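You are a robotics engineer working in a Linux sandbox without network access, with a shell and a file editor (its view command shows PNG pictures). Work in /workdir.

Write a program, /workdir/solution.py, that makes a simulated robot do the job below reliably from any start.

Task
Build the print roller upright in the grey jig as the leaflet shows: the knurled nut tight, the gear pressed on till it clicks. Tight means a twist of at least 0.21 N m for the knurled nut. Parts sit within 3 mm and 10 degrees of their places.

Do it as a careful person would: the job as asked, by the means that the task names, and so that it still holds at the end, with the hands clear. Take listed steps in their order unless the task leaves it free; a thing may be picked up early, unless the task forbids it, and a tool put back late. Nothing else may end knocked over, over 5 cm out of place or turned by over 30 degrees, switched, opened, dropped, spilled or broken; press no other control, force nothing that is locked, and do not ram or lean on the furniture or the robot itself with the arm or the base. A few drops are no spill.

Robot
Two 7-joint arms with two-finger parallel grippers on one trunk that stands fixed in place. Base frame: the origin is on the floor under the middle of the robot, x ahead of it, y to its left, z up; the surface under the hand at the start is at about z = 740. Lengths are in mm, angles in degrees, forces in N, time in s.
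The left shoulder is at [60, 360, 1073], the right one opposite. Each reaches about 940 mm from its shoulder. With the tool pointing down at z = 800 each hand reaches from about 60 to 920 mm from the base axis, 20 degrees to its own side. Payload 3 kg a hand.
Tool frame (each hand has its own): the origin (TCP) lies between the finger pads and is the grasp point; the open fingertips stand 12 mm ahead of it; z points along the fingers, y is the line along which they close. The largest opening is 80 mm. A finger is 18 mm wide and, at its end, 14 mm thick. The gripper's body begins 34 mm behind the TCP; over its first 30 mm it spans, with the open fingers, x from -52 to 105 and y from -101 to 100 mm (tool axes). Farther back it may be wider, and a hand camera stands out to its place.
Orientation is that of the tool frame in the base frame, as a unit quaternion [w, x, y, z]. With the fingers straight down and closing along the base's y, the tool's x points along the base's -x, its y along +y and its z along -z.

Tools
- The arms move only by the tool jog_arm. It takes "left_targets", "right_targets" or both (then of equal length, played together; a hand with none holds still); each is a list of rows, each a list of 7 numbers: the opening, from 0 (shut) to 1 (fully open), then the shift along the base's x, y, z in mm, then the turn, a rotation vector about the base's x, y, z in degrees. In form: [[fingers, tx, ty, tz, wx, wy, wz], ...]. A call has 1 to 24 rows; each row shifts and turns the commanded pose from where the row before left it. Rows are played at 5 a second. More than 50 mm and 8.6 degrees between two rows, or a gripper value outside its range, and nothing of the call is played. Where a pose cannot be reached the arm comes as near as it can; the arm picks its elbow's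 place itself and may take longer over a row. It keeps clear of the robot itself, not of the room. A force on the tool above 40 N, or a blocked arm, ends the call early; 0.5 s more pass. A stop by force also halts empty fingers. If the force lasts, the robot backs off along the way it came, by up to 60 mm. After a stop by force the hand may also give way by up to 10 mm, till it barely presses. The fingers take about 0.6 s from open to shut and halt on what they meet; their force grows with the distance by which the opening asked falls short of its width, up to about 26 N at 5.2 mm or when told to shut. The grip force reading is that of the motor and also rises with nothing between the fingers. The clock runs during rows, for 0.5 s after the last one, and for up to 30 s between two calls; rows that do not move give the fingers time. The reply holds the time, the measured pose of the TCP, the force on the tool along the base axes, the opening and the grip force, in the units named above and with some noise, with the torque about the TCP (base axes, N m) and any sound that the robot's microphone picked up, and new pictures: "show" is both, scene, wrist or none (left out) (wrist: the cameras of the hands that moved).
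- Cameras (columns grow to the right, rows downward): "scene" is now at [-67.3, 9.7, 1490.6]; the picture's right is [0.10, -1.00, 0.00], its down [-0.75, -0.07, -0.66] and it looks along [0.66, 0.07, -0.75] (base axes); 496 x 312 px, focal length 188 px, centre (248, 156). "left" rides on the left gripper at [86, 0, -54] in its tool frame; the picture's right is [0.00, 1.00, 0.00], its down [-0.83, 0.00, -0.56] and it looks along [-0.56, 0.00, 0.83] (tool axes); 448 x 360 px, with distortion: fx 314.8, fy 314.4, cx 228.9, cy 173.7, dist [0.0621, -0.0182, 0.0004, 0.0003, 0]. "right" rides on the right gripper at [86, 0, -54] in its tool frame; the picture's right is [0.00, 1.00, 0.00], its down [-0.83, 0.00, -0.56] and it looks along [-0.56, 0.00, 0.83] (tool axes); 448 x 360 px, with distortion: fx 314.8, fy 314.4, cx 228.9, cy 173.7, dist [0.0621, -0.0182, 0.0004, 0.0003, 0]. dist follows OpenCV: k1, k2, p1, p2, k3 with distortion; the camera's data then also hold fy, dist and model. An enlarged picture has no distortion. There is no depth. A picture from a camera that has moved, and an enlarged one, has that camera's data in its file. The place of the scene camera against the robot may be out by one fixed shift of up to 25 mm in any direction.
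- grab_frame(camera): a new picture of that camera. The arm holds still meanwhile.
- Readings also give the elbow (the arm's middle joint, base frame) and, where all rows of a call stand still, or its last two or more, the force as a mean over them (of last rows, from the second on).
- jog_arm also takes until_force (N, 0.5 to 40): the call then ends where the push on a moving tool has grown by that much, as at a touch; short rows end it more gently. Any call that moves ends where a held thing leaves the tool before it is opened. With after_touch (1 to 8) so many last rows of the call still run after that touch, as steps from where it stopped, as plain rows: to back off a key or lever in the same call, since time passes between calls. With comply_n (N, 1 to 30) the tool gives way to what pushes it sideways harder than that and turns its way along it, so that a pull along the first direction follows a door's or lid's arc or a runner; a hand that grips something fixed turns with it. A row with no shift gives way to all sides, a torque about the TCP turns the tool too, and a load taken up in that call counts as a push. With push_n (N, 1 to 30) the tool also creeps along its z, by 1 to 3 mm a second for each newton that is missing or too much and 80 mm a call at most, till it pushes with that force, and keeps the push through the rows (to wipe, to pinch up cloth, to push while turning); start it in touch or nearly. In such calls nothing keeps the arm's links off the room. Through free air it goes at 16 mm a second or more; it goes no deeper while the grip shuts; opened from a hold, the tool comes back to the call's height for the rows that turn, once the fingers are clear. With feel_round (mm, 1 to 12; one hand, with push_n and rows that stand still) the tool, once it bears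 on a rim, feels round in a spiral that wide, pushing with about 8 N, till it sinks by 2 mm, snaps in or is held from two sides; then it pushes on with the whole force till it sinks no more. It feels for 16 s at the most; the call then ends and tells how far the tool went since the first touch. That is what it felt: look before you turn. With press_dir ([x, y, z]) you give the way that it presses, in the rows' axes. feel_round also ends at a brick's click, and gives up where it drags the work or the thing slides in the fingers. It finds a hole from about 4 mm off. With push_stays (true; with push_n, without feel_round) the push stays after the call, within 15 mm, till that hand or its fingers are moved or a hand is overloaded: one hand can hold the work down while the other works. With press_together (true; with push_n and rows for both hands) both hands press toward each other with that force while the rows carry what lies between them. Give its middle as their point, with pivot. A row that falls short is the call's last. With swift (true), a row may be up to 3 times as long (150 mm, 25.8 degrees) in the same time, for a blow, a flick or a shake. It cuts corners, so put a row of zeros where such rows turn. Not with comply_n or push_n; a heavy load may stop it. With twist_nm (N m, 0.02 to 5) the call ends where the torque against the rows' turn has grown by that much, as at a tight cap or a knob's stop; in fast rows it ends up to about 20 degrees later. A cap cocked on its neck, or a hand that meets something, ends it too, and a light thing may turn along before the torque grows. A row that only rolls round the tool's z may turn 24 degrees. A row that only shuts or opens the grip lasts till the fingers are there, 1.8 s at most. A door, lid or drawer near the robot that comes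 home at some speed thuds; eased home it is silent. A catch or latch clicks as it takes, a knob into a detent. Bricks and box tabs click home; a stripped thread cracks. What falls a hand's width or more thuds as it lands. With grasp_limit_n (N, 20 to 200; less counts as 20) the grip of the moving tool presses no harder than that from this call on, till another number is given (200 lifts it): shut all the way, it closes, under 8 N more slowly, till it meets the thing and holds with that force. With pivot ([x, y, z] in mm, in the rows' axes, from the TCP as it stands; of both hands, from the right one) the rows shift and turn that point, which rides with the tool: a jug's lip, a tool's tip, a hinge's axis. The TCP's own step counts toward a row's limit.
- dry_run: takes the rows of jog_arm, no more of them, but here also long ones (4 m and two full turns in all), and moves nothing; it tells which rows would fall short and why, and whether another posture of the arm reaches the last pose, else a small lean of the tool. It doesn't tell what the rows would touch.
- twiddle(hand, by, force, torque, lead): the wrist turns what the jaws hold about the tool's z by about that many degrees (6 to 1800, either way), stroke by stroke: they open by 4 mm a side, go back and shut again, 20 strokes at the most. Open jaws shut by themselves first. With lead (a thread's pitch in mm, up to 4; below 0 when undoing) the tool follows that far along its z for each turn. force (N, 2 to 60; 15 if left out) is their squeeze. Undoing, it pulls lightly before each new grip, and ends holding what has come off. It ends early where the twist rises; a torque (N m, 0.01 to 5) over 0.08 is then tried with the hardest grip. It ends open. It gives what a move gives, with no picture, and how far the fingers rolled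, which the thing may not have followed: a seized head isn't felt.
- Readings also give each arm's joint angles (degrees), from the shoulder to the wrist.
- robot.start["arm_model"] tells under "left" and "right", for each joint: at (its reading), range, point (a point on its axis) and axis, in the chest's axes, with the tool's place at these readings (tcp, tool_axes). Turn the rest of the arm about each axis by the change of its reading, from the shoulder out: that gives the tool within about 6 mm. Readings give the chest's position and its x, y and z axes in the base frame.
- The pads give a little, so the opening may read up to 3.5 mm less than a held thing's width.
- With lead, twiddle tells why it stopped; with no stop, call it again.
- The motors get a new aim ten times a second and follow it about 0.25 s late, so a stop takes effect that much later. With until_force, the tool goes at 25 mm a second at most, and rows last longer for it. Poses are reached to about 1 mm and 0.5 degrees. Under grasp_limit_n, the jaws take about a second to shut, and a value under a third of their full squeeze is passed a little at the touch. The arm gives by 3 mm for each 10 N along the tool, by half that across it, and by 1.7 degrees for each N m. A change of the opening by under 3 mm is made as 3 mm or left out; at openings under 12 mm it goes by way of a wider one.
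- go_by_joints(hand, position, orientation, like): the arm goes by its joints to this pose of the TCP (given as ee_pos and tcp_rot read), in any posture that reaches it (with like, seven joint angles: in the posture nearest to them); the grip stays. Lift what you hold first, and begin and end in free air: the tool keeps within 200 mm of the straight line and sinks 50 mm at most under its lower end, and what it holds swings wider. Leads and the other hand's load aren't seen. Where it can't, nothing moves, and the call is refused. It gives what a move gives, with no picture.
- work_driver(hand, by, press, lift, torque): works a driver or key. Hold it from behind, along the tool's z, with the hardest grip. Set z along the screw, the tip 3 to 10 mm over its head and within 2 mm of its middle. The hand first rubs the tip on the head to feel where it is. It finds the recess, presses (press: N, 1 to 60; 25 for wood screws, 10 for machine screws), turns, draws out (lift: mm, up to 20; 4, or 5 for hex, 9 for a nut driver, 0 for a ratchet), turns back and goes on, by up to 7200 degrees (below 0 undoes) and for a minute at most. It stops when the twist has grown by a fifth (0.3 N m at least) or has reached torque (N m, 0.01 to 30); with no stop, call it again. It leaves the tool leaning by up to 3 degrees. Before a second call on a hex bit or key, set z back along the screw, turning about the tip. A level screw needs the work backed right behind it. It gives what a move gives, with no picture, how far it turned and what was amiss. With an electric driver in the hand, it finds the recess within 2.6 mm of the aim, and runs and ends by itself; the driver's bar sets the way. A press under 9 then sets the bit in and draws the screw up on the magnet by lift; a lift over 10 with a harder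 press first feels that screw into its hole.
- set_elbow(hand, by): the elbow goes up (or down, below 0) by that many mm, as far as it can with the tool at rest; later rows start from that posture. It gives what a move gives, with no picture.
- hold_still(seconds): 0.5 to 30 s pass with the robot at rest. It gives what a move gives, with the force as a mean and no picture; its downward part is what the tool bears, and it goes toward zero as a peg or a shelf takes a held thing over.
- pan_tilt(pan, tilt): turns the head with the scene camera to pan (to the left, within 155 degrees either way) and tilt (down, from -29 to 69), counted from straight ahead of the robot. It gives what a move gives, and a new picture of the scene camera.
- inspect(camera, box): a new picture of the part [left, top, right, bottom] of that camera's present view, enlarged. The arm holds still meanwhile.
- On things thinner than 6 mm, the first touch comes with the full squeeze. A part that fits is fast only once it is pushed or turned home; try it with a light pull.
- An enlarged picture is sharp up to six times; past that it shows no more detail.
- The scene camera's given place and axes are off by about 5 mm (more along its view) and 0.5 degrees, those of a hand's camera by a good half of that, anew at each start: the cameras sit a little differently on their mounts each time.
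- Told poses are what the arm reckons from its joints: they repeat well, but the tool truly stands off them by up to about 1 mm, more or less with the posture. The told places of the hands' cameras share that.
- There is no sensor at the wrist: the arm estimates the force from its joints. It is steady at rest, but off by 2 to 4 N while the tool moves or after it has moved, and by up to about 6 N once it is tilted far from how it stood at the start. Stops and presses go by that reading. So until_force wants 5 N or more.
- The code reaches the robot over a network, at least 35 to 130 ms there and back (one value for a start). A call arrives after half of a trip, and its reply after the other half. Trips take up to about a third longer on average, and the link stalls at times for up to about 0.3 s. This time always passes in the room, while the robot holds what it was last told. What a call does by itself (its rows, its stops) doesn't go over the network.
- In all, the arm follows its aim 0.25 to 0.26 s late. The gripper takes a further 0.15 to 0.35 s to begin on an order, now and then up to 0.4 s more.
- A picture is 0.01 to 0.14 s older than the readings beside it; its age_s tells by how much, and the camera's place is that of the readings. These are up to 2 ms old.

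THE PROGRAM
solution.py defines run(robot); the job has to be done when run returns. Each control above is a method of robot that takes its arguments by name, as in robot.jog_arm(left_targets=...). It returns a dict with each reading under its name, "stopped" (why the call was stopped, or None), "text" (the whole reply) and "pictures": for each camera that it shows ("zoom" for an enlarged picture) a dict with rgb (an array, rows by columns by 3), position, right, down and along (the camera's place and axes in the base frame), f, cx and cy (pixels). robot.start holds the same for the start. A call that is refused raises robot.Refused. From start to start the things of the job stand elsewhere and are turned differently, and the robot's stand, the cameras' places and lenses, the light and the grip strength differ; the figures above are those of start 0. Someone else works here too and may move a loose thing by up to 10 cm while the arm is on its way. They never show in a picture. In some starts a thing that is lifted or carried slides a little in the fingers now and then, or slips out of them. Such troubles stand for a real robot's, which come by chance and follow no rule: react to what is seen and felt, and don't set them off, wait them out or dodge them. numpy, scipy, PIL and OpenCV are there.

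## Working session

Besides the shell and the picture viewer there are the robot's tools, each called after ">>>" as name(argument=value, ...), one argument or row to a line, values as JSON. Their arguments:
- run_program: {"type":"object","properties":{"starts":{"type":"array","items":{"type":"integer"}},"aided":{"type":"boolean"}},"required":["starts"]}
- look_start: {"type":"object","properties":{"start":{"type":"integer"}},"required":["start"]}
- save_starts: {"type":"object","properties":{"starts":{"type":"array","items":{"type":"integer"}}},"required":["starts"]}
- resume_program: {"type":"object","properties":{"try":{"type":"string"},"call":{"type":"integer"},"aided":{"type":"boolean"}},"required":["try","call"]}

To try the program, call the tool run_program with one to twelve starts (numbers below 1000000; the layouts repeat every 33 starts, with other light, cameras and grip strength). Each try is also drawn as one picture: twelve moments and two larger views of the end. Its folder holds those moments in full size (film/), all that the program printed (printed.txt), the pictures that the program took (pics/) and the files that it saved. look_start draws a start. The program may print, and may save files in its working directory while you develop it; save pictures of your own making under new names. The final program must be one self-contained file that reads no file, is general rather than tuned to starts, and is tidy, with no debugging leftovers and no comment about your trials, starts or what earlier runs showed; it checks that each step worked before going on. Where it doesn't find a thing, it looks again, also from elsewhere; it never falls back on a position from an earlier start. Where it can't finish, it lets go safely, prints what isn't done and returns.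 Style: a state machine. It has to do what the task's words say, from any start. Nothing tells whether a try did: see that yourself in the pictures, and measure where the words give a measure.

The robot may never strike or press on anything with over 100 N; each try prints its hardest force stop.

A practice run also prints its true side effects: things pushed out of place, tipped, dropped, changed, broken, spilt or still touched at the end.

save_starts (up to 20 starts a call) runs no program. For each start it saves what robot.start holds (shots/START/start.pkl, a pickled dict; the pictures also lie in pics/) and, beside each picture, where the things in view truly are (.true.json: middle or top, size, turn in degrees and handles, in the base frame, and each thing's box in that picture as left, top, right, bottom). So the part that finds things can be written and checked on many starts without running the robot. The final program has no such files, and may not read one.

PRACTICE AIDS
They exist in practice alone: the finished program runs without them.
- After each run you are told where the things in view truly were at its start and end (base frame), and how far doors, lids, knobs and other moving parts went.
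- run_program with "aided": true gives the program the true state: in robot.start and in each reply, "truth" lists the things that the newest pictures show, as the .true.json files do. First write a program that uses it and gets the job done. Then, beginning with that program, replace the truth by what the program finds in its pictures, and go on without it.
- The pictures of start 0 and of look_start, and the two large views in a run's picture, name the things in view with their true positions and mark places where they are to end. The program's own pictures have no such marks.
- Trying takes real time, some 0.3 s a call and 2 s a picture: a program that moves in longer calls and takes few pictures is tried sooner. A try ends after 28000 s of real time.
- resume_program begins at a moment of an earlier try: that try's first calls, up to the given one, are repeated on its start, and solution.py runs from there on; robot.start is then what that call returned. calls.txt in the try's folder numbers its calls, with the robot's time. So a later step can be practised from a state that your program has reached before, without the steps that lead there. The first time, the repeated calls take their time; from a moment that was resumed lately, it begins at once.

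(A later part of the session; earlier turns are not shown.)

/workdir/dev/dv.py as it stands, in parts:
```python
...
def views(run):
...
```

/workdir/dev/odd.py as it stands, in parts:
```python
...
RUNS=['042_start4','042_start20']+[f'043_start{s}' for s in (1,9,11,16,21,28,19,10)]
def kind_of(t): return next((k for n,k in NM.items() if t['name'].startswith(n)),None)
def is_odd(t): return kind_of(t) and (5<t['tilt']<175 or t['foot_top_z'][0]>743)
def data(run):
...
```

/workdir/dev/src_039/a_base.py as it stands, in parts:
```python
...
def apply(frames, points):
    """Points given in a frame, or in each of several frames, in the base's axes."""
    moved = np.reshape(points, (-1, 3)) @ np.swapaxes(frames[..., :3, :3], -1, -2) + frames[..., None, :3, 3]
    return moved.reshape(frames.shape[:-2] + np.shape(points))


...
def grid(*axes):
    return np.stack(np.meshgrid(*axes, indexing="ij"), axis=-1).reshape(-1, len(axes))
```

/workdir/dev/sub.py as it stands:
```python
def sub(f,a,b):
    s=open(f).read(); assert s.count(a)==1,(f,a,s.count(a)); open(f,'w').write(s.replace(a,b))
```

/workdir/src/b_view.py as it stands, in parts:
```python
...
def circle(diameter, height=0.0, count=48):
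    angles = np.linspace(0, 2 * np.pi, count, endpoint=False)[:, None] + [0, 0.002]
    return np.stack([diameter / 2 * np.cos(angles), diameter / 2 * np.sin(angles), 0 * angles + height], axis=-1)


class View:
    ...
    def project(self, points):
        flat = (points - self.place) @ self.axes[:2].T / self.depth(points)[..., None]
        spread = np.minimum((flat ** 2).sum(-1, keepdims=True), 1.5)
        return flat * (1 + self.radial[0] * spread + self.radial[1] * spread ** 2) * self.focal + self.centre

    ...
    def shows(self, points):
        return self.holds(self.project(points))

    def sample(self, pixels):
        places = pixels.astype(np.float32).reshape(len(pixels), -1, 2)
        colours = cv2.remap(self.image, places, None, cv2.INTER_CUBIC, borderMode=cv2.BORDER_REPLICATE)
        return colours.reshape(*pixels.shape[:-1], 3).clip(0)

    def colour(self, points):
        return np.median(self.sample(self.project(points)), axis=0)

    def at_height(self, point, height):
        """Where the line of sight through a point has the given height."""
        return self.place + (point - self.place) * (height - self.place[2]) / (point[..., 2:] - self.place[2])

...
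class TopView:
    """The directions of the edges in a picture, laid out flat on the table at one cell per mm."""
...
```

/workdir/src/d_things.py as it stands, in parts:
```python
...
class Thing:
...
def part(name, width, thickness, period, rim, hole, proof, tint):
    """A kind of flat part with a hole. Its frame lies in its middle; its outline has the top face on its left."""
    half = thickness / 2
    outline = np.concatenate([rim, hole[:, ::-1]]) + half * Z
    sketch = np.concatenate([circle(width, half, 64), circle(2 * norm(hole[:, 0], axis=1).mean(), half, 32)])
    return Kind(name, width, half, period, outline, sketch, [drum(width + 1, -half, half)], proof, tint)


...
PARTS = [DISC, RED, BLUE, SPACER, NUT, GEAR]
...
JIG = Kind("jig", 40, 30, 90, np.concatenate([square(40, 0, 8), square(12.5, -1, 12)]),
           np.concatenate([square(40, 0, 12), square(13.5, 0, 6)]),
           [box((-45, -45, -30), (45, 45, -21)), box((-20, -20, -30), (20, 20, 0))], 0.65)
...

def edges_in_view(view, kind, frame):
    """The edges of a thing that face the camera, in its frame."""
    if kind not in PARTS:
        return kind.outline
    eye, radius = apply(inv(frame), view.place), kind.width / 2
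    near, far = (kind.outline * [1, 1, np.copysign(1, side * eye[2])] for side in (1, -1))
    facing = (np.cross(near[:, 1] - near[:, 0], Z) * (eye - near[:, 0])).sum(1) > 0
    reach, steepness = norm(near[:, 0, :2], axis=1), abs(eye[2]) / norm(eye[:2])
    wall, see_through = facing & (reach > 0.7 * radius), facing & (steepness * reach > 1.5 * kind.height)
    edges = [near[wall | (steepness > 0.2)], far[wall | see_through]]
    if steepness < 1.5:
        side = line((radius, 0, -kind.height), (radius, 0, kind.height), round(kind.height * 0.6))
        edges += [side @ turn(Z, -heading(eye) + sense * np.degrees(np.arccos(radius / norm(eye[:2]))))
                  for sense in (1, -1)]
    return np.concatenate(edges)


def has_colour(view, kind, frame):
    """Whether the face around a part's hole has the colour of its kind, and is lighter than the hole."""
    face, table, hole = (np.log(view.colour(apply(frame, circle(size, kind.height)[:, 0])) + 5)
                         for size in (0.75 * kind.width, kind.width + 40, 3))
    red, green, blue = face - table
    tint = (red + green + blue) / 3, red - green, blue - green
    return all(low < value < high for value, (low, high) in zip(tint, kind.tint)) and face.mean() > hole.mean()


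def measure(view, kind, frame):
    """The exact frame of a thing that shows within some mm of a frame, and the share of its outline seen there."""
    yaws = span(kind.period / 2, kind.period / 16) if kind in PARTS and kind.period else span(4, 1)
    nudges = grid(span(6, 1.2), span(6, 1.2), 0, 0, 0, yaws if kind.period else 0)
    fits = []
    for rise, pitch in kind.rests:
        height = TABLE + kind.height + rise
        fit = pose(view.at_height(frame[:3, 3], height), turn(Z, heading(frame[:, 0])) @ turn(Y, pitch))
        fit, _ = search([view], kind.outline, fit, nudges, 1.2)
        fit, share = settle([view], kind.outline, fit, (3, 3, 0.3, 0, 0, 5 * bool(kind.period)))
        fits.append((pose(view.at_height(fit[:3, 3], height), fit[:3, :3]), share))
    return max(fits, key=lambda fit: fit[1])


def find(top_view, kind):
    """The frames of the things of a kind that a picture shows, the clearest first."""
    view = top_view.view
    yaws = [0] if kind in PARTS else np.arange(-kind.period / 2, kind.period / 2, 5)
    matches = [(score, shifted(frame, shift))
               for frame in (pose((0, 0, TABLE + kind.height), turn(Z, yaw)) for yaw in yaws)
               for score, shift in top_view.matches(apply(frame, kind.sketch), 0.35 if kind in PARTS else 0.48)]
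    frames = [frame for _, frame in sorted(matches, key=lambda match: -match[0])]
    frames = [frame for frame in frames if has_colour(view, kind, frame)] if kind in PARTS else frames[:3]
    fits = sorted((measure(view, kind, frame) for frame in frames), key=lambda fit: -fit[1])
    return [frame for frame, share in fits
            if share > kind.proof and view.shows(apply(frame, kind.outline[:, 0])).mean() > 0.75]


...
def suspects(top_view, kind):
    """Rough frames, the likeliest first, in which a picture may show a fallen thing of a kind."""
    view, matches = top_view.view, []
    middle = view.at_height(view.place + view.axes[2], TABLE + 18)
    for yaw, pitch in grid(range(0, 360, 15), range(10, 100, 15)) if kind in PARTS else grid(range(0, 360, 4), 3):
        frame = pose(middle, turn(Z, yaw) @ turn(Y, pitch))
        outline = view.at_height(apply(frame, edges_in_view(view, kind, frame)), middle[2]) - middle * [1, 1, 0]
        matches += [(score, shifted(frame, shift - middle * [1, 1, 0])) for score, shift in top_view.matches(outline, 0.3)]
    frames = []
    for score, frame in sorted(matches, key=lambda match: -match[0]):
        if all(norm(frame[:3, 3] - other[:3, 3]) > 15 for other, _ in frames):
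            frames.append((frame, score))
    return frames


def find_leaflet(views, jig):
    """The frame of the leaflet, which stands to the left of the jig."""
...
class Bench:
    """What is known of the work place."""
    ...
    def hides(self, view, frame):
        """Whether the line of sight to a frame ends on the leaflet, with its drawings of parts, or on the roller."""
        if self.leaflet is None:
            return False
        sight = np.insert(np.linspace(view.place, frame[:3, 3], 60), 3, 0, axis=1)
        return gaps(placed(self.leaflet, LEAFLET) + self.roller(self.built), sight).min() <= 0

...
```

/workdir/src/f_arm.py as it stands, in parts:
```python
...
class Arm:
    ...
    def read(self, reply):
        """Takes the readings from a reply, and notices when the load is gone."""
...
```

```bash
cd /workdir && cat > /tmp/e.py <<'EOF'
import sys; sys.path.insert(0,'dev')
from sub import sub
D='src/d_things.py'
sub(D,'''    outline = np.concatenate([rim, hole[:, ::-1]]) + half * Z
    sketch = np.concatenate([circle(width, half, 64), circle(2 * norm(hole[:, 0], axis=1).mean(), half, 32)])
''','''    rounds = circle(width, count=64), circle(2 * norm(hole[:, 0], axis=1).mean(), count=32)
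    outline, sketch = (np.concatenate([outer, inner[:, ::-1]]) + half * Z for outer, inner in ((rim, hole), rounds))
''')
sub(D,'''def edges_in_view(view, kind, frame):
    """The edges of a thing that face the camera, in its frame."""
    if kind not in PARTS:
        return kind.outline
''','''def edges_in_view(view, kind, frame, rough=False):
    """The edges of a thing that face the camera, in its frame."""
    outline = kind.sketch if rough else kind.outline
    if kind not in PARTS:
        return outline
''')
sub(D,'near, far = (kind.outline * [1','near, far = (outline * [1')
s=open(D).read(); a=s.index('def has_colour('); b=s.index('def measure(')
open(D,'w').write(s[:a]+'''def tinted(view, kind, frame):
    """The share of a part's upper side that has, against the table around it, the colour of its kind."""
    colours = view.sample(view.project(apply(frame, circle(0.75 * kind.width, kind.height * frame[2, 2])[:, 0])))
    table = view.colour(frame[:3, 3] + circle(kind.width + 40)[:, 0])
    red, green, blue = np.log((colours + 5) / (table + 5)).T
    tints, (low, high) = np.transpose([(red + green + blue) / 3, red - green, blue - green]), np.transpose(kind.tint)
    return ((low < tints) & (tints < high)).all(1).mean()


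def has_face(view, kind, frame):
    """Whether the face around a part's hole has the colour of its kind, and is lighter than the hole."""
    face, hole = (view.colour(apply(frame, circle(size, kind.height)[:, 0])) for size in (0.75 * kind.width, 3))
    return tinted(view, kind, frame) > 0.45 and np.log((face + 5) / (hole + 5)).mean() > 0


'''+s[b:])
sub(D,'if has_colour(view','if has_face(view')
sub(D,'''    return frames


def find_leaflet(''','''    return [(frame, s) for frame, s in frames if kind not in PARTS or tinted(view, kind, frame) > 0.12]


def find_leaflet(''')
EOF
python /tmp/e.py; cat > dev/t7.py <<'EOF'
from odd import *
for r in RUNS[int(sys.argv[1]):int(sys.argv[2])]:
    wide,rest=data(r); res={}
    b=Bench(); V=views(r)[:6]; b.jig=next(f for v in V[::-1] for f in find(TopView(v),JIG)); b.leaflet=find_leaflet(V,b.jig)
    for v in wide:
        tv=TopView(v); C={}
        for t in v.truth:
            c=np.array(t['centre']); k=kind_of(t)
            if is_odd(t) and v.shows(c+grid((-30,30),(-30,30),0)).all():
                t0=time.time()
                if k not in C: C[k]=suspects(tv,k); dt=time.time()-t0
                L=[(f,s) for f,s in C[k] if not b.hides(v,f) and f[0,3]<b.jig[0,3]+200 and all(norm(v.at_height(f[:3,3],o['centre'][2])-o['centre'])>25 for o in v.truth if o is not t and kind_of(o))]
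                hit=[(i,round(float(s),2),int(Thing(k,f).tilt)) for i,(f,s) in enumerate(L) if norm(v.at_height(f[:3,3],c[2])-c)<9]
                res.setdefault((k.name,t['tilt'],tuple(c//10)),[]).append((*(hit[0] if hit else [None]),len(L)))
    for k,x in res.items(): print(r[9:],k[:2],*x)
EOF
(python dev/t7.py 0 5 > /tmp/a.txt &) ; python dev/t7.py 5 10 > /tmp/b.txt; sleep 20; cat /tmp/a.txt /tmp/b.txt
```

```text
4 ('bearer disc', 90) (None, 33) (33, 0.32, 85, 42) (None, 25)
4 ('white spacer', 90) (8, 0.36, 85, 31)
4 ('white spacer', 90) (None, 31) (2, 0.5, 85, 19)
4 ('blue ring', 90) (0, 0.41, 85, 2)
4 ('spindle', 90) (0, 0.48, 3, 2) (0, 0.4, 3, 2)
4 ('bearer disc', 48) (10, 0.45, 55, 36) (10, 0.44, 55, 39)
20 ('gear', 90) (None, 30) (37, 0.3, 85, 39)
20 ('white spacer', 14) (0, 0.83, 9, 36) (0, 0.72, 9, 18)
20 ('red ring', 90) (0, 0.38, 70, 2) (0, 0.44, 85, 1)
20 ('white spacer', 90) (3, 0.54, 85, 33) (1, 0.54, 85, 17)
20 ('spindle', 90) (0, 0.46, 3, 1) (0, 0.42, 3, 4)
1 ('bearer disc', 24) (0, 0.56, 9, 37) (0, 0.47, 25, 40) (1, 0.54, 10, 29)
1 ('blue ring', 90) (0, 0.47, 85, 1)
1 ('knurled nut', 90) (0, 0.41, 70, 1) (0, 0.43, 85, 1)
1 ('white spacer', 16) (0, 0.76, 10, 18)
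1 ('spindle', 92) (0, 0.51, 3, 2) (0, 0.44, 3, 2)
1 ('bearer disc', 13) (1, 0.52, 25, 28) (0, 0.7, 9, 27)
9 ('gear', 90) (0, 0.47, 85, 30)
9 ('red ring', 90) (0, 0.44, 85, 2)
9 ('red ring', 90) (0, 0.4, 54, 3) (0, 0.44, 85, 1) (2, 0.33, 55, 4)
9 ('bearer disc', 15) (0, 0.66, 10, 28) (0, 0.67, 9, 36)
9 ('white spacer', 17) (0, 0.79, 9, 23)
9 ('spindle', 98) (0, 0.46, 3, 2) (0, 0.4, 3, 1)
11 ('red ring', 90) (0, 0.46, 85, 1) (0, 0.59, 70, 2)
11 ('bearer disc', 90) (1, 0.43, 85, 40) (None, 29)
11 ('blue ring', 25) (0, 0.62, 9, 1) (0, 0.51, 9, 1)
11 ('white spacer', 14) (0, 0.79, 9, 24)
11 ('spindle', 93) (0, 0.43, 3, 4)
11 ('knurled nut', 90) (0, 0.47, 85, 2) (1, 0.32, 70, 2)
11 ('gear', 18) (None, 18) (None, 12)
16 ('spindle', 91) (1, 0.35, 3, 2) (None, 0) (None, 1)
16 ('red ring', 90) (0, 0.47, 85, 1)
16 ('knurled nut', 90) (0, 0.53, 85, 1) (1, 0.36, 85, 5)
16 ('blue ring', 90) (0, 0.37, 55, 1) (0, 0.48, 85, 2)
16 ('gear', 90) (0, 0.56, 85, 31) (0, 0.4, 85, 9)
21 ('red ring', 90) (0, 0.48, 85, 1)
21 ('red ring', 90) (0, 0.39, 85, 1) (0, 0.4, 85, 1)
21 ('bearer disc', 90) (35, 0.31, 85, 38)
21 ('gear', 15) (None, 33) (None, 11) (None, 14)
21 ('spindle', 91) (0, 0.44, 3, 2) (0, 0.49, 3, 2)
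21 ('knurled nut', 21) (0, 0.65, 39, 2) (0, 0.68, 9, 2)
28 ('red ring', 90) (0, 0.4, 85, 1) (0, 0.44, 85, 2) (1, 0.34, 10, 2)
28 ('gear', 90) (3, 0.48, 85, 34) (14, 0.33, 85, 19)
28 ('bearer disc', 13) (0, 0.69, 9, 32) (2, 0.52, 25, 37) (0, 0.73, 9, 38)
28 ('bearer disc', 12) (0, 0.69, 9, 32)
28 ('spindle', 93) (0, 0.44, 3, 3) (0, 0.51, 3, 4)
19 ('spindle', 93) (0, 0.39, 3, 1) (0, 0.53, 3, 3)
19 ('white spacer', 90) (6, 0.49, 85, 53)
19 ('white spacer', 25) (0, 0.77, 9, 22) (0, 0.59, 9, 29)
19 ('bearer disc', 90) (1, 0.45, 85, 26) (7, 0.44, 85, 36)
19 ('bearer disc', 17) (2, 0.58, 25, 49) (0, 0.65, 9, 36)
10 ('bearer disc', 90) (4, 0.45, 85, 45) (None, 31)
10 ('knurled nut', 90) (0, 0.52, 85, 1) (1, 0.32, 85, 2)
10 ('white spacer', 90) (0, 0.58, 85, 45) (1, 0.52, 85, 25)
10 ('red ring', 90) (0, 0.48, 85, 1) (0, 0.36, 85, 2)
10 ('spindle', 95) (0, 0.48, 3, 3)
10 ('bearer disc', 14) (0, 0.72, 9, 48) (0, 0.57, 9, 32)
10 ('gear', 90) (1, 0.51, 85, 24) (None, 13)
```

```bash
cd /workdir && wc -l src/*.py && cat src/a_base.py src/b_view.py src/c_find.py
```

```text
   74 src/a_base.py
  157 src/b_view.py
   14 src/c_find.py
  278 src/d_things.py
  104 src/e_body.py
  180 src/f_arm.py
  507 src/g_job.py
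 1314 total
"""Builds the print roller upright in its jig: spindle, discs, rings and spacers, knurled nut, drive gear."""
import itertools
from dataclasses import dataclass
from functools import cache

import cv2
import numpy as np
from numpy.linalg import inv, norm
from scipy.optimize import least_squares
from scipy.spatial.transform import Rotation

TABLE = 740.0
X, Y, Z = np.eye(3)


# ---------------------------------------------------------------- geometry (mm and degrees; frames are 4 x 4)

def turn(axis, degrees=1.0):
    """Rotation matrix for the rotation vector axis * degrees."""
    return Rotation.from_rotvec(np.multiply(axis, degrees), degrees=True).as_matrix()


def pose(place=(0, 0, 0), axes=np.eye(3)):
    frame = np.zeros(np.shape(place)[:-1] + (4, 4))
    frame[..., :3, :3], frame[..., :3, 3], frame[..., 3, 3] = axes, place, 1
    return frame


def shifted(frame, by):
    """The frame moved along the base's axes."""
    return pose(by) @ frame


def yawed(frame, degrees):
    """The frame turned about the vertical through its origin."""
    return pose(frame[:3, 3], turn(Z, degrees) @ frame[:3, :3])


def nudged(frame, by):
    """The frame moved along (by[:3]) and turned about (by[3:]) its own axes."""
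    by = np.asarray(by, float)
    return frame @ pose(by[..., :3], turn(by[..., 3:]))


def step_between(start, end):
    """The shift and the rotation vector, in the base's axes, that lead from one frame to another."""
    spin = Rotation.from_matrix(end[..., :3, :3] @ np.swapaxes(start[..., :3, :3], -1, -2))
    return np.concatenate([end[..., :3, 3] - start[..., :3, 3], spin.as_rotvec(degrees=True)], axis=-1)


def apply(frames, points):
    """Points given in a frame, or in each of several frames, in the base's axes."""
    moved = np.reshape(points, (-1, 3)) @ np.swapaxes(frames[..., :3, :3], -1, -2) + frames[..., None, :3, 3]
    return moved.reshape(frames.shape[:-2] + np.shape(points))


def unit(vectors):
    return vectors / np.maximum(norm(vectors, axis=-1, keepdims=True), 1e-9)


def wrap(degrees, period=360.0):
    return (degrees + period / 2) % period - period / 2


def heading(vector):
    return np.degrees(np.arctan2(vector[1], vector[0]))


def span(reach, step):
    return np.arange(-reach, reach + 1e-6, step)


def grid(*axes):
    return np.stack(np.meshgrid(*axes, indexing="ij"), axis=-1).reshape(-1, len(axes))


# ---------------------------------------------------------------- outlines and their fit to pictures
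# An outline is an array (n, 2, 3) of short edge pieces: a point, and a second one just along the edge.

def line(start, end, count=10):
    start, end = np.array(start, float), np.array(end, float)
    points = start + np.linspace(0.12, 0.88, count)[:, None] * (end - start)
    return np.stack([points, points + 0.1 * unit(end - start)], axis=1)


def polygon(corners, count=10):
    return np.concatenate([line(a, b, count) for a, b in zip(corners, np.roll(corners, -1, axis=0))])


def square(side, height=0.0, count=8):
    return polygon([(x * side / 2, y * side / 2, height) for x, y in ((1, -1), (1, 1), (-1, 1), (-1, -1))], count)


def circle(diameter, height=0.0, count=48):
    angles = np.linspace(0, 2 * np.pi, count, endpoint=False)[:, None] + [0, 0.002]
    return np.stack([diameter / 2 * np.cos(angles), diameter / 2 * np.sin(angles), 0 * angles + height], axis=-1)


class View:
    """A picture and the frame of its camera (x to the right, y down, z along the view)."""

    def __init__(self, picture, camera, fingers_hide=True):
        self.fingers_hide = fingers_hide
        self.image = cv2.GaussianBlur(np.asarray(picture["rgb"], np.float32), (0, 0), 0.8)
        self.size = np.array(self.image.shape[1::-1])
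        self.axes, self.place = camera[:3, :3].T, camera[:3, 3]
        self.focal = np.array([picture["f"], picture.get("fy") or picture["f"]])
        self.centre = np.array([picture["cx"], picture["cy"]]) - 0.5
        self.radial = np.zeros(2) if picture.get("dist") is None else picture["dist"][:2]

    def depth(self, points):
        return np.maximum((points - self.place) @ self.axes[2], 1.0)

    def project(self, points):
        flat = (points - self.place) @ self.axes[:2].T / self.depth(points)[..., None]
        spread = np.minimum((flat ** 2).sum(-1, keepdims=True), 1.5)
        return flat * (1 + self.radial[0] * spread + self.radial[1] * spread ** 2) * self.focal + self.centre

    def holds(self, pixels):
        """Whether pixels lie in the picture, and not in its lower corners, which the open fingers cover."""
        sight = (pixels - self.centre) / self.focal
        covered = (abs(sight[..., 0]) > 0.36) & (sight[..., 1] > 0.27) & self.fingers_hide
        return ((pixels > 2) & (pixels < self.size - 3)).all(-1) & ~covered

    def shows(self, points):
        return self.holds(self.project(points))

    def sample(self, pixels):
        places = pixels.astype(np.float32).reshape(len(pixels), -1, 2)
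        colours = cv2.remap(self.image, places, None, cv2.INTER_CUBIC, borderMode=cv2.BORDER_REPLICATE)
        return colours.reshape(*pixels.shape[:-1], 3).clip(0)

    def colour(self, points):
        return np.median(self.sample(self.project(points)), axis=0)

    def at_height(self, point, height):
        """Where the line of sight through a point has the given height."""
        return self.place + (point - self.place) * (height - self.place[2]) / (point[..., 2:] - self.place[2])

    def crossings(self, outline):
        """Pixels of an outline, the directions across it (to its right) and the pixels per mm there."""
        pixels = self.project(outline)
        along = unit(pixels[..., 1, :] - pixels[..., 0, :])
        return pixels[..., 0, :], along[..., ::-1] * [-1, 1], self.focal[0] / self.depth(outline[..., 0, :])

    def contrast(self, outline, gap, sign=0):
        """How clearly (up to 1) the colour changes over `gap` mm to each side of an outline's pieces."""
        pixels, across, scale = self.crossings(outline)
        step = across * (gap * scale)[..., None]
        left, right = self.sample(pixels - step), self.sample(pixels + step)
        clarity = np.tanh(6 * colour_step(right - left, sign) / (40 + (left + right).mean(-1)))
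        return clarity * self.holds(pixels)

    def nearest_edges(self, outline, reach, sign):
        """For each piece the best edge within `reach` mm: its pixel, its normal per mm, and a weight."""
        pixels, across, scale = self.crossings(outline)
        reach = max(reach * np.median(scale), 2.0)
        offsets = np.arange(-np.ceil(reach) - 1, np.ceil(reach) + 1.1, 0.5)
        rays = pixels[:, None] + across[:, None] * offsets[:, None]
        profile = sum(self.sample(rays + side * across[:, None, ::-1] * [1, -1]) for side in (-1.5, 0, 1.5)) / 3
        slope = colour_step(profile[:, 2:] - profile[:, :-2], sign).clip(0)
        before, here, after, offsets = slope[:, :-2], slope[:, 1:-1], slope[:, 2:], offsets[2:-2]
        merit = (here >= before) * (here >= after) * np.sqrt(here) * np.exp(-(offsets / reach) ** 2)
        best = np.arange(len(pixels)), merit.argmax(1)
        bend = (before - 2 * here + after)[best] - 1e-6
        offset = offsets[best[1]] + 0.25 * ((before - after)[best] / bend).clip(-1, 1)
        weight = (here[best] / 5).clip(0, 1) * (merit[best] > 0) * self.holds(pixels)
        return pixels + across * offset[:, None], across / scale[:, None], weight


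def colour_step(change, sign):
    """Size of a change in colour; with a sign, only the change in brightness in that sense."""
    return sign * change.mean(-1) if sign else np.sqrt((change ** 2).mean(-1))


def search(views, outline, frame, nudges, gap, sign=0):
    """Of the frame's nudged variants, the one that puts an outline on the clearest edges, and its score."""
    frames = nudged(frame, nudges)
    trials = apply(frames, outline)
    scores = sum(view.contrast(trials, gap, sign).mean(1) for view in views)
    return frames[scores.argmax()], scores.max()


def settle(views, outline, frame, spread, reaches=(2, 1.2, 0.7, 0.5), sign=0):
    """Nudges a frame, each way by about its `spread` at most, until an outline lies on edges in the views.

    Returns the frame and the share of the outline's visible pieces that lie on an edge."""
    nudge = np.zeros(6)
    for reach in reaches:
        placed = apply(nudged(frame, nudge * spread), outline)
        edges = [view.nearest_edges(placed, reach, sign) for view in views]
        weights = np.concatenate([weight for _, _, weight in edges])

        def misses(trial):
            points = apply(nudged(frame, trial * spread), outline[:, 0])
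            return np.concatenate([((view.project(points) - pixels) * normals).sum(1)
                                   for view, (pixels, normals, _) in zip(views, edges)])

        nudge = least_squares(lambda trial: np.r_[misses(trial) * weights * 5 / reach, trial],
                              nudge, loss="cauchy", max_nfev=12).x
    pixel = np.concatenate([view.depth(placed[:, 0]) / view.focal[0] for view in views])
    shown = sum(view.shows(placed[:, 0]).sum() for view in views)
    on_edge = (abs(misses(nudge)) < 0.25 + 0.5 * pixel) & (weights > 0.3)
    return nudged(frame, nudge * spread), on_edge.sum() / max(shown, len(outline) / 2)


class TopView:
    """The directions of the edges in a picture, laid out flat on the table at one cell per mm."""

    def __init__(self, view, reach=360):
        self.view = view
        self.corner = view.at_height(view.place + view.axes[2], TABLE) - [reach, reach, 0]
        cells = np.arange(2 * reach)
        points = (self.corner + grid(cells, cells, [0])).reshape(2 * reach, 2 * reach, 3)
        shade = cv2.GaussianBlur(np.log(view.sample(view.project(points)) + 25), (0, 0), 1.5)
        slope = cv2.Sobel(shade, -1, 0, 1) + 1j * cv2.Sobel(shade, -1, 1, 0)
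        strongest = cv2.dilate((abs(slope) ** 2).sum(-1), np.ones((5, 5)))
        edges = (slope ** 2).sum(-1) / (strongest + 0.04) * view.shows(points)
        self.edges = np.float32(edges.real), np.float32(edges.imag)

    def matches(self, outline, least):
        """Scores (up to 1) and shifts along the table with which a level outline lies on edges."""
        eye, height = self.view.place, outline[0, 0, 2]
        cells = np.rint(outline[:, 0, :2] * (eye[2] - TABLE) / (eye[2] - height)).astype(int)
        half = abs(cells).max()
        stencil = np.zeros((2 * half + 1,) * 2, np.complex64)
        np.add.at(stencil, tuple(cells.T + half), -(unit(outline[:, 1] - outline[:, 0]) @ [1, 1j, 0]) ** 2)
        score = sum(cv2.filter2D(edges, -1, part / len(cells), borderType=cv2.BORDER_CONSTANT)
                    for edges, part in zip(self.edges, (stencil.real, stencil.imag)))
        peaks = np.argwhere((score > least) & (score == cv2.dilate(score, np.ones((25, 25)))))
        return [(score[x, y], self.view.at_height(self.corner + [x, y, 0], height) * [1, 1, 0]) for x, y in peaks]


CAMERA_MOUNT = pose((86, 0, -54), turn(Y, -34.2) @ turn(Z, 90))


def true_mount(picture):
    """Where a hand camera really sits on its tool, from the seams of the open fingers' pads in its picture."""
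    view = View(picture, CAMERA_MOUNT, fingers_hide=False)
    seam = np.concatenate([line((8.8, 49.4, -5.6), (8.8, 49.4, 10)), line((-8.8, 48.1, -5.6), (8.8, 48.1, -5.6))])
    seams = np.concatenate([seam, seam[:, ::-1] * [1, -1, 1]])
    seams = apply(inv(CAMERA_MOUNT), seams)
    seen, _ = search([view], seams, CAMERA_MOUNT, grid(span(7, 1), span(7, 1), span(10, 2), 0, 0, 0), 1.0, sign=1)
    seen, share = settle([view], seams, seen, (5, 5, 5, 0, 0, 0), (1.5, 1, 0.5), sign=1)
    return CAMERA_MOUNT @ inv(seen) @ CAMERA_MOUNT if share > 0.6 else None
```

```bash
cd /workdir && cat src/d_things.py
```

```text
# ---------------------------------------------------------------- the things of the job
# A solid is (frame, half sizes, rounding): a box whose footprint is widened by `rounding` all round.

def box(low, high):
    return pose(np.add(low, high) / 2), np.subtract(high, low) / 2, 0.0


def drum(diameter, low, high):
    return pose((0, 0, (low + high) / 2)), np.array([0, 0, (high - low) / 2]), diameter / 2


def placed(frame, solids):
    return [(frame @ own, half, rounding) for own, half, rounding in solids]


@dataclass(frozen=True, eq=False)
class Kind:
    name: str
    width: float            # between the fingers
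    height: float           # of its frame over what it lies on
    period: float           # the turn after which it looks the same; 0 if it is round
    outline: np.ndarray     # its edges as seen from above, in its frame
    sketch: np.ndarray      # a rough, level outline to search for
    solids: list
    proof: float            # the share of its outline that has to be seen
    tint: tuple = ()        # bounds of its brightness, redness and blueness against the table
    rests: tuple = ((0, 0),)    # by how much it may lie raised and pitched


@dataclass(eq=False)
class Thing:
    kind: Kind
    frame: np.ndarray
    read: bool = False      # whether its print was read, so that its frame's z is known to be its upper side

    @property
    def place(self):
        return self.frame[:3, 3]

    @property
    def tilt(self):
        return heading((self.frame[2, 2], norm(self.frame[:2, 2])))

    @property
    def depth(self):
        """How far a part reaches below its middle."""
        return self.kind.height * abs(self.frame[2, 2]) + self.kind.width / 2 * norm(self.frame[:2, 2])

    @property
    def solids(self):
        return placed(self.frame, self.kind.solids)


def part(name, width, thickness, period, rim, hole, proof, tint):
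    """A kind of flat part with a hole. Its frame lies in its middle; its outline has the top face on its left."""
    half = thickness / 2
    rounds = circle(width, count=64), circle(2 * norm(hole[:, 0], axis=1).mean(), count=32)
    outline, sketch = (np.concatenate([outer, inner[:, ::-1]]) + half * Z for outer, inner in ((rim, hole), rounds))
    return Kind(name, width, half, period, outline, sketch, [drum(width + 1, -half, half)], proof, tint)


def teeth(count, root, tip):
    corners = ((-0.34, root), (-0.16, tip), (0.16, tip), (0.34, root))
    return polygon([turn(Z, (tooth + share) * 360 / count) @ X * radius
                    for tooth in range(count) for share, radius in corners], 1)


def flanks(start, end, count):
    """A line and its mirror image across the x-z plane."""
    return np.concatenate([line(start, end, count) * [1, side, 1] for side in (1, -1)])


def rung(x, half_width, height, count=6):
    return line((x, -half_width, height), (x, half_width, height), count)


DISC = part("bearer disc", 52.8, 8, 90, circle(52.8), square(14.8), 0.72, ((-0.6, 1.5), (-0.2, 0.2), (-0.25, 0.25)))
RED = part("red ring", 51.5, 20, 90, circle(51.5), square(14.8), 0.65, ((-1.2, 0.6), (0.45, 1.5), (-0.4, 0.2)))
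BLUE = part("blue ring", 51.5, 20, 90, circle(51.5), square(14.8), 0.65, ((-1.2, 0.6), (-0.9, -0.1), (0.25, 0.9)))
SPACER = part("white spacer", 36, 9, 0, circle(36), circle(20.8), 0.7, ((0.0, 1.5), (-0.2, 0.2), (-0.25, 0.25)))
NUT = part("knurled nut", 31.5, 12, 0, circle(31.5), circle(10.4), 0.55, ((-1.0, 0.8), (0.0, 0.45), (-1.6, -0.4)))
GEAR = part("gear", 43.5, 11, 18, teeth(20, 18, 22), circle(7.7, count=24), 0.45,
            ((-2.0, -0.25), (-0.2, 0.2), (-0.2, 0.25)))
PARTS = [DISC, RED, BLUE, SPACER, NUT, GEAR]

# The spindle's frame lies in its middle, with x toward its tip. It rests in its cradle, or aslant on the table.
SPINDLE = Kind("spindle", 14, 29, 360,
               np.concatenate([flanks((-64, 7, 7), (60, 7, 7), 24), flanks((52, 7, 7), (58, 4.7, 4.7), 3),
                               flanks((-87, 6, 6), (-70, 6, 6), 5), flanks((74, 3.5, 0), (87, 3.5, 0), 5),
                               rung(52, 7, 7), rung(58, 4.7, 4.7), rung(-87, 6, 6), rung(-90, 4.5, 4.5),
                               *(circle(28, x, 24)[7:18] @ turn(Y, -90) for x in (-68, -64))]),
               np.concatenate([flanks((-70, 7, 3), (60, 7, 3), 24), flanks((-90, 6, 3), (-70, 6, 3), 8),
                               flanks((58, 4, 3), (90, 4, 3), 6), rung(-90, 6, 3, 8), rung(54, 7, 3),
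                               rung(-69, 14, 3, 10), rung(-63, 14, 3, 10)]),
               [box((-90, -7, -7), (90, 7, 7)), box((-68, -14, -14), (-64, 14, 14))],
               0.68, rests=((0, 0), (-19, 3.4)))

# The jig's frame lies on top of its socket.
JIG = Kind("jig", 40, 30, 90, np.concatenate([square(40, 0, 8), square(12.5, -1, 12)]),
           np.concatenate([square(40, 0, 12), square(13.5, 0, 6)]),
           [box((-45, -45, -30), (45, 45, -21)), box((-20, -20, -30), (20, 20, 0))], 0.65)
FOOT, COLLAR, TIP = -20, 6, 160     # heights on the standing spindle, over the jig's frame
LEAD, THREAD = 1.5, 9.0             # the pitch of its thread, and the way that the nut goes on it
CRADLE = [box((-58, -19, -29), (50, 19, -23)),      # in the frame of the spindle that lies in it
          box((-56, -17, -29), (-44, 17, 3)), box((36, -17, -29), (48, 17, 3))]
OTHER_WORK = [box((165, -95, -30), (800, 62, -6)), box((295, -150, -30), (800, 150, 40))]      # behind the jig

# The leaflet's frame lies in the middle of its lower edge. It leans back, and the wall is right behind it.
SHEET = pose(axes=turn(X, 62))
LEAFLET_OUTLINE = apply(SHEET, np.concatenate([line((210, 0, 0), (-210, 0, 0), 20),
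                                               line((-210, 0, 0), (-210, 200, 0)), line((210, 200, 0), (210, 0, 0))]))
LEAFLET = placed(SHEET, [box((-214, 0, -60), (214, 302, 3))]) + [box((-214, 50, 0), (214, 200, 90))]
WALL = [box((-2000, 205, -740), (2000, 400, 1500))]

BUILD = [SPINDLE, DISC, RED, SPACER, BLUE, SPACER, RED, SPACER, BLUE, DISC, NUT, GEAR]      # as the leaflet shows


def edges_in_view(view, kind, frame, rough=False):
    """The edges of a thing that face the camera, in its frame."""
    outline = kind.sketch if rough else kind.outline
    if kind not in PARTS:
        return outline
    eye, radius = apply(inv(frame), view.place), kind.width / 2
    near, far = (outline * [1, 1, np.copysign(1, side * eye[2])] for side in (1, -1))
    facing = (np.cross(near[:, 1] - near[:, 0], Z) * (eye - near[:, 0])).sum(1) > 0
    reach, steepness = norm(near[:, 0, :2], axis=1), abs(eye[2]) / norm(eye[:2])
    wall, see_through = facing & (reach > 0.7 * radius), facing & (steepness * reach > 1.5 * kind.height)
    edges = [near[wall | (steepness > 0.2)], far[wall | see_through]]
    if steepness < 1.5:
        side = line((radius, 0, -kind.height), (radius, 0, kind.height), round(kind.height * 0.6))
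        edges += [side @ turn(Z, -heading(eye) + sense * np.degrees(np.arccos(radius / norm(eye[:2]))))
                  for sense in (1, -1)]
    return np.concatenate(edges)


def tinted(view, kind, frame):
    """The share of a part's upper side that has, against the table around it, the colour of its kind."""
    colours = view.sample(view.project(apply(frame, circle(0.75 * kind.width, kind.height * frame[2, 2])[:, 0])))
    table = view.colour(frame[:3, 3] + circle(kind.width + 40)[:, 0])
    red, green, blue = np.log((colours + 5) / (table + 5)).T
    tints, (low, high) = np.transpose([(red + green + blue) / 3, red - green, blue - green]), np.transpose(kind.tint)
    return ((low < tints) & (tints < high)).all(1).mean()


def has_face(view, kind, frame):
    """Whether the face around a part's hole has the colour of its kind, and is lighter than the hole."""
    face, hole = (view.colour(apply(frame, circle(size, kind.height)[:, 0])) for size in (0.75 * kind.width, 3))
    return tinted(view, kind, frame) > 0.45 and np.log((face + 5) / (hole + 5)).mean() > 0


def measure(view, kind, frame):
    """The exact frame of a thing that shows within some mm of a frame, and the share of its outline seen there."""
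    yaws = span(kind.period / 2, kind.period / 16) if kind in PARTS and kind.period else span(4, 1)
    nudges = grid(span(6, 1.2), span(6, 1.2), 0, 0, 0, yaws if kind.period else 0)
    fits = []
    for rise, pitch in kind.rests:
        height = TABLE + kind.height + rise
        fit = pose(view.at_height(frame[:3, 3], height), turn(Z, heading(frame[:, 0])) @ turn(Y, pitch))
        fit, _ = search([view], kind.outline, fit, nudges, 1.2)
        fit, share = settle([view], kind.outline, fit, (3, 3, 0.3, 0, 0, 5 * bool(kind.period)))
        fits.append((pose(view.at_height(fit[:3, 3], height), fit[:3, :3]), share))
    return max(fits, key=lambda fit: fit[1])


def find(top_view, kind):
    """The frames of the things of a kind that a picture shows, the clearest first."""
    view = top_view.view
    yaws = [0] if kind in PARTS else np.arange(-kind.period / 2, kind.period / 2, 5)
    matches = [(score, shifted(frame, shift))
               for frame in (pose((0, 0, TABLE + kind.height), turn(Z, yaw)) for yaw in yaws)
               for score, shift in top_view.matches(apply(frame, kind.sketch), 0.35 if kind in PARTS else 0.48)]
    frames = [frame for _, frame in sorted(matches, key=lambda match: -match[0])]
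    frames = [frame for frame in frames if has_face(view, kind, frame)] if kind in PARTS else frames[:3]
    fits = sorted((measure(view, kind, frame) for frame in frames), key=lambda fit: -fit[1])
    return [frame for frame, share in fits
            if share > kind.proof and view.shows(apply(frame, kind.outline[:, 0])).mean() > 0.75]


def measure_fallen(view, kind, frame):
    """As `measure`, for a thing that may lean on something or stand on its edge."""
    rolls, pitches, yaws = (2, 2, 0) if kind in PARTS else (3, 0, 0.6)      # degrees per mm
    for step in (4, 4, 2, 1):
        nudges = grid(*[span(2, 1)] * 3, *(span(1, 1) * size if size else 0 for size in (rolls, pitches, yaws)))
        frame, _ = search([view], edges_in_view(view, kind, frame), frame, nudges * step, 0.6 * step)
    if kind in PARTS and kind.period:
        nudges = grid(0, 0, 0, 0, 0, span(kind.period / 2, kind.period / 24))
        frame, _ = search([view], kind.outline, frame, nudges, 0.6)
    for reaches in ((1.5, 1), (0.7, 0.5)):
        spread = (3, 3, 3, 3, 3, 3 * bool(kind.period))
        frame, share = settle([view], edges_in_view(view, kind, frame), frame, spread, reaches)
    return frame, share


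def suspects(top_view, kind):
    """Rough frames, the likeliest first, in which a picture may show a fallen thing of a kind."""
    view, matches = top_view.view, []
    middle = view.at_height(view.place + view.axes[2], TABLE + 18)
    for yaw, pitch in grid(range(0, 360, 15), range(10, 100, 15)) if kind in PARTS else grid(range(0, 360, 4), 3):
        frame = pose(middle, turn(Z, yaw) @ turn(Y, pitch))
        outline = view.at_height(apply(frame, edges_in_view(view, kind, frame)), middle[2]) - middle * [1, 1, 0]
        matches += [(score, shifted(frame, shift - middle * [1, 1, 0])) for score, shift in top_view.matches(outline, 0.3)]
    frames = []
    for score, frame in sorted(matches, key=lambda match: -match[0]):
        if all(norm(frame[:3, 3] - other[:3, 3]) > 15 for other, _ in frames):
            frames.append((frame, score))
    return [(frame, s) for frame, s in frames if kind not in PARTS or tinted(view, kind, frame) > 0.12]


def find_leaflet(views, jig):
    """The frame of the leaflet, which stands to the left of the jig."""
    fits = []
    for yaw in span(12, 3):
        frame = pose((jig[0, 3], jig[1, 3] + 220, TABLE), turn(Z, yaw))
        frame, _ = search(views, LEAFLET_OUTLINE, frame, grid(span(240, 8), span(120, 8), 0, 0, 0, 0), 8, sign=1)
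        nudges = grid(span(16, 2), span(16, 2), 0, 0, 0, span(3, 0.6))
        fits.append(search(views, LEAFLET_OUTLINE, frame, nudges, 2.5, sign=1))
    frame, score = max(fits, key=lambda fit: fit[1])
    return frame if score > 0.6 else None


class Bench:
    """What is known of the work place."""

    def __init__(self):
        self.things = []        # the loose ones
        self.jig = self.leaflet = self.cradle = None
        self.built = 0          # how many steps of BUILD are done
        self.toward = 90        # the way the fingers point at the roller, which has to be square to it

    def of_kind(self, kind):
        return [thing for thing in self.things if thing.kind is kind]

    def missing(self):
        needed = BUILD[self.built:]
        return [kind for kind in dict.fromkeys(needed) if len(self.of_kind(kind)) < needed.count(kind)]

    def notice(self, view):
        """Takes in what a picture shows, and returns the loose things in it."""
        top_view, seen = TopView(view), []
        for kind in PARTS + [SPINDLE] * (SPINDLE in self.missing()):
            frames = [frame for frame in find(top_view, kind) if not self.hides(view, frame)]
            seen += [Thing(kind, frame) for frame in frames[:BUILD[self.built:].count(kind)]]
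        self.things = seen + [thing for thing in self.things
                              if all(norm(thing.place - new.place) > 20 for new in seen if new.kind is thing.kind)]
        if self.cradle is None and self.of_kind(SPINDLE):
            self.cradle = self.of_kind(SPINDLE)[0].frame
        return seen

    def hides(self, view, frame):
        """Whether the line of sight to a frame ends on the leaflet, with its drawings of parts, or on the roller."""
        if self.leaflet is None:
            return False
        sight = np.insert(np.linspace(view.place, frame[:3, 3], 60), 3, 0, axis=1)
        return gaps(placed(self.leaflet, LEAFLET) + self.roller(self.built), sight).min() <= 0

    def seat(self, step):
        """The frame in which the thing of a step ends."""
        if step == 0:
            return nudged(self.jig, (0, 0, (FOOT + TIP) / 2, 0, -90, 0))
        kind = BUILD[step]
        top = TIP - 4 if kind is GEAR else COLLAR + sum(2 * below.height for below in BUILD[1:step + 1])
        return nudged(self.jig, (0, 0, top - kind.height, 0, 0, 90 if kind in (NUT, GEAR) else self.toward))

    def roller(self, built):
        """The solids of the roller after so many steps."""
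        return [solid for step in range(built) for solid in placed(self.seat(step), BUILD[step].solids)]

    def solids(self, without=(), built=None):
        """All that the arms keep clear of. Until the leaflet is found, that is all below its top."""
        trunk = [box((-200, -140, 0), (60, 140, 1600)), *(placed(pose((60, y, 0)), [drum(180, 0, 980)])[0] for y in (-360, 360))]
        if self.leaflet is None:
            return [*trunk, box((200, -2000, 0), (2000, 2000, 1015)), box((-2000, 520, 0), (2000, 900, 2000))]
        return ([*trunk, box((-2000, -2000, 0), (2000, 2000, TABLE - 12))] + self.roller(built or self.built)
                + placed(self.jig, JIG.solids + OTHER_WORK) + ([] if self.cradle is None else placed(self.cradle, CRADLE))
                + placed(self.leaflet, LEAFLET) + placed(pose(self.leaflet[:3, 3]), WALL)
                + [solid for thing in self.things if thing not in without for solid in thing.solids])
```

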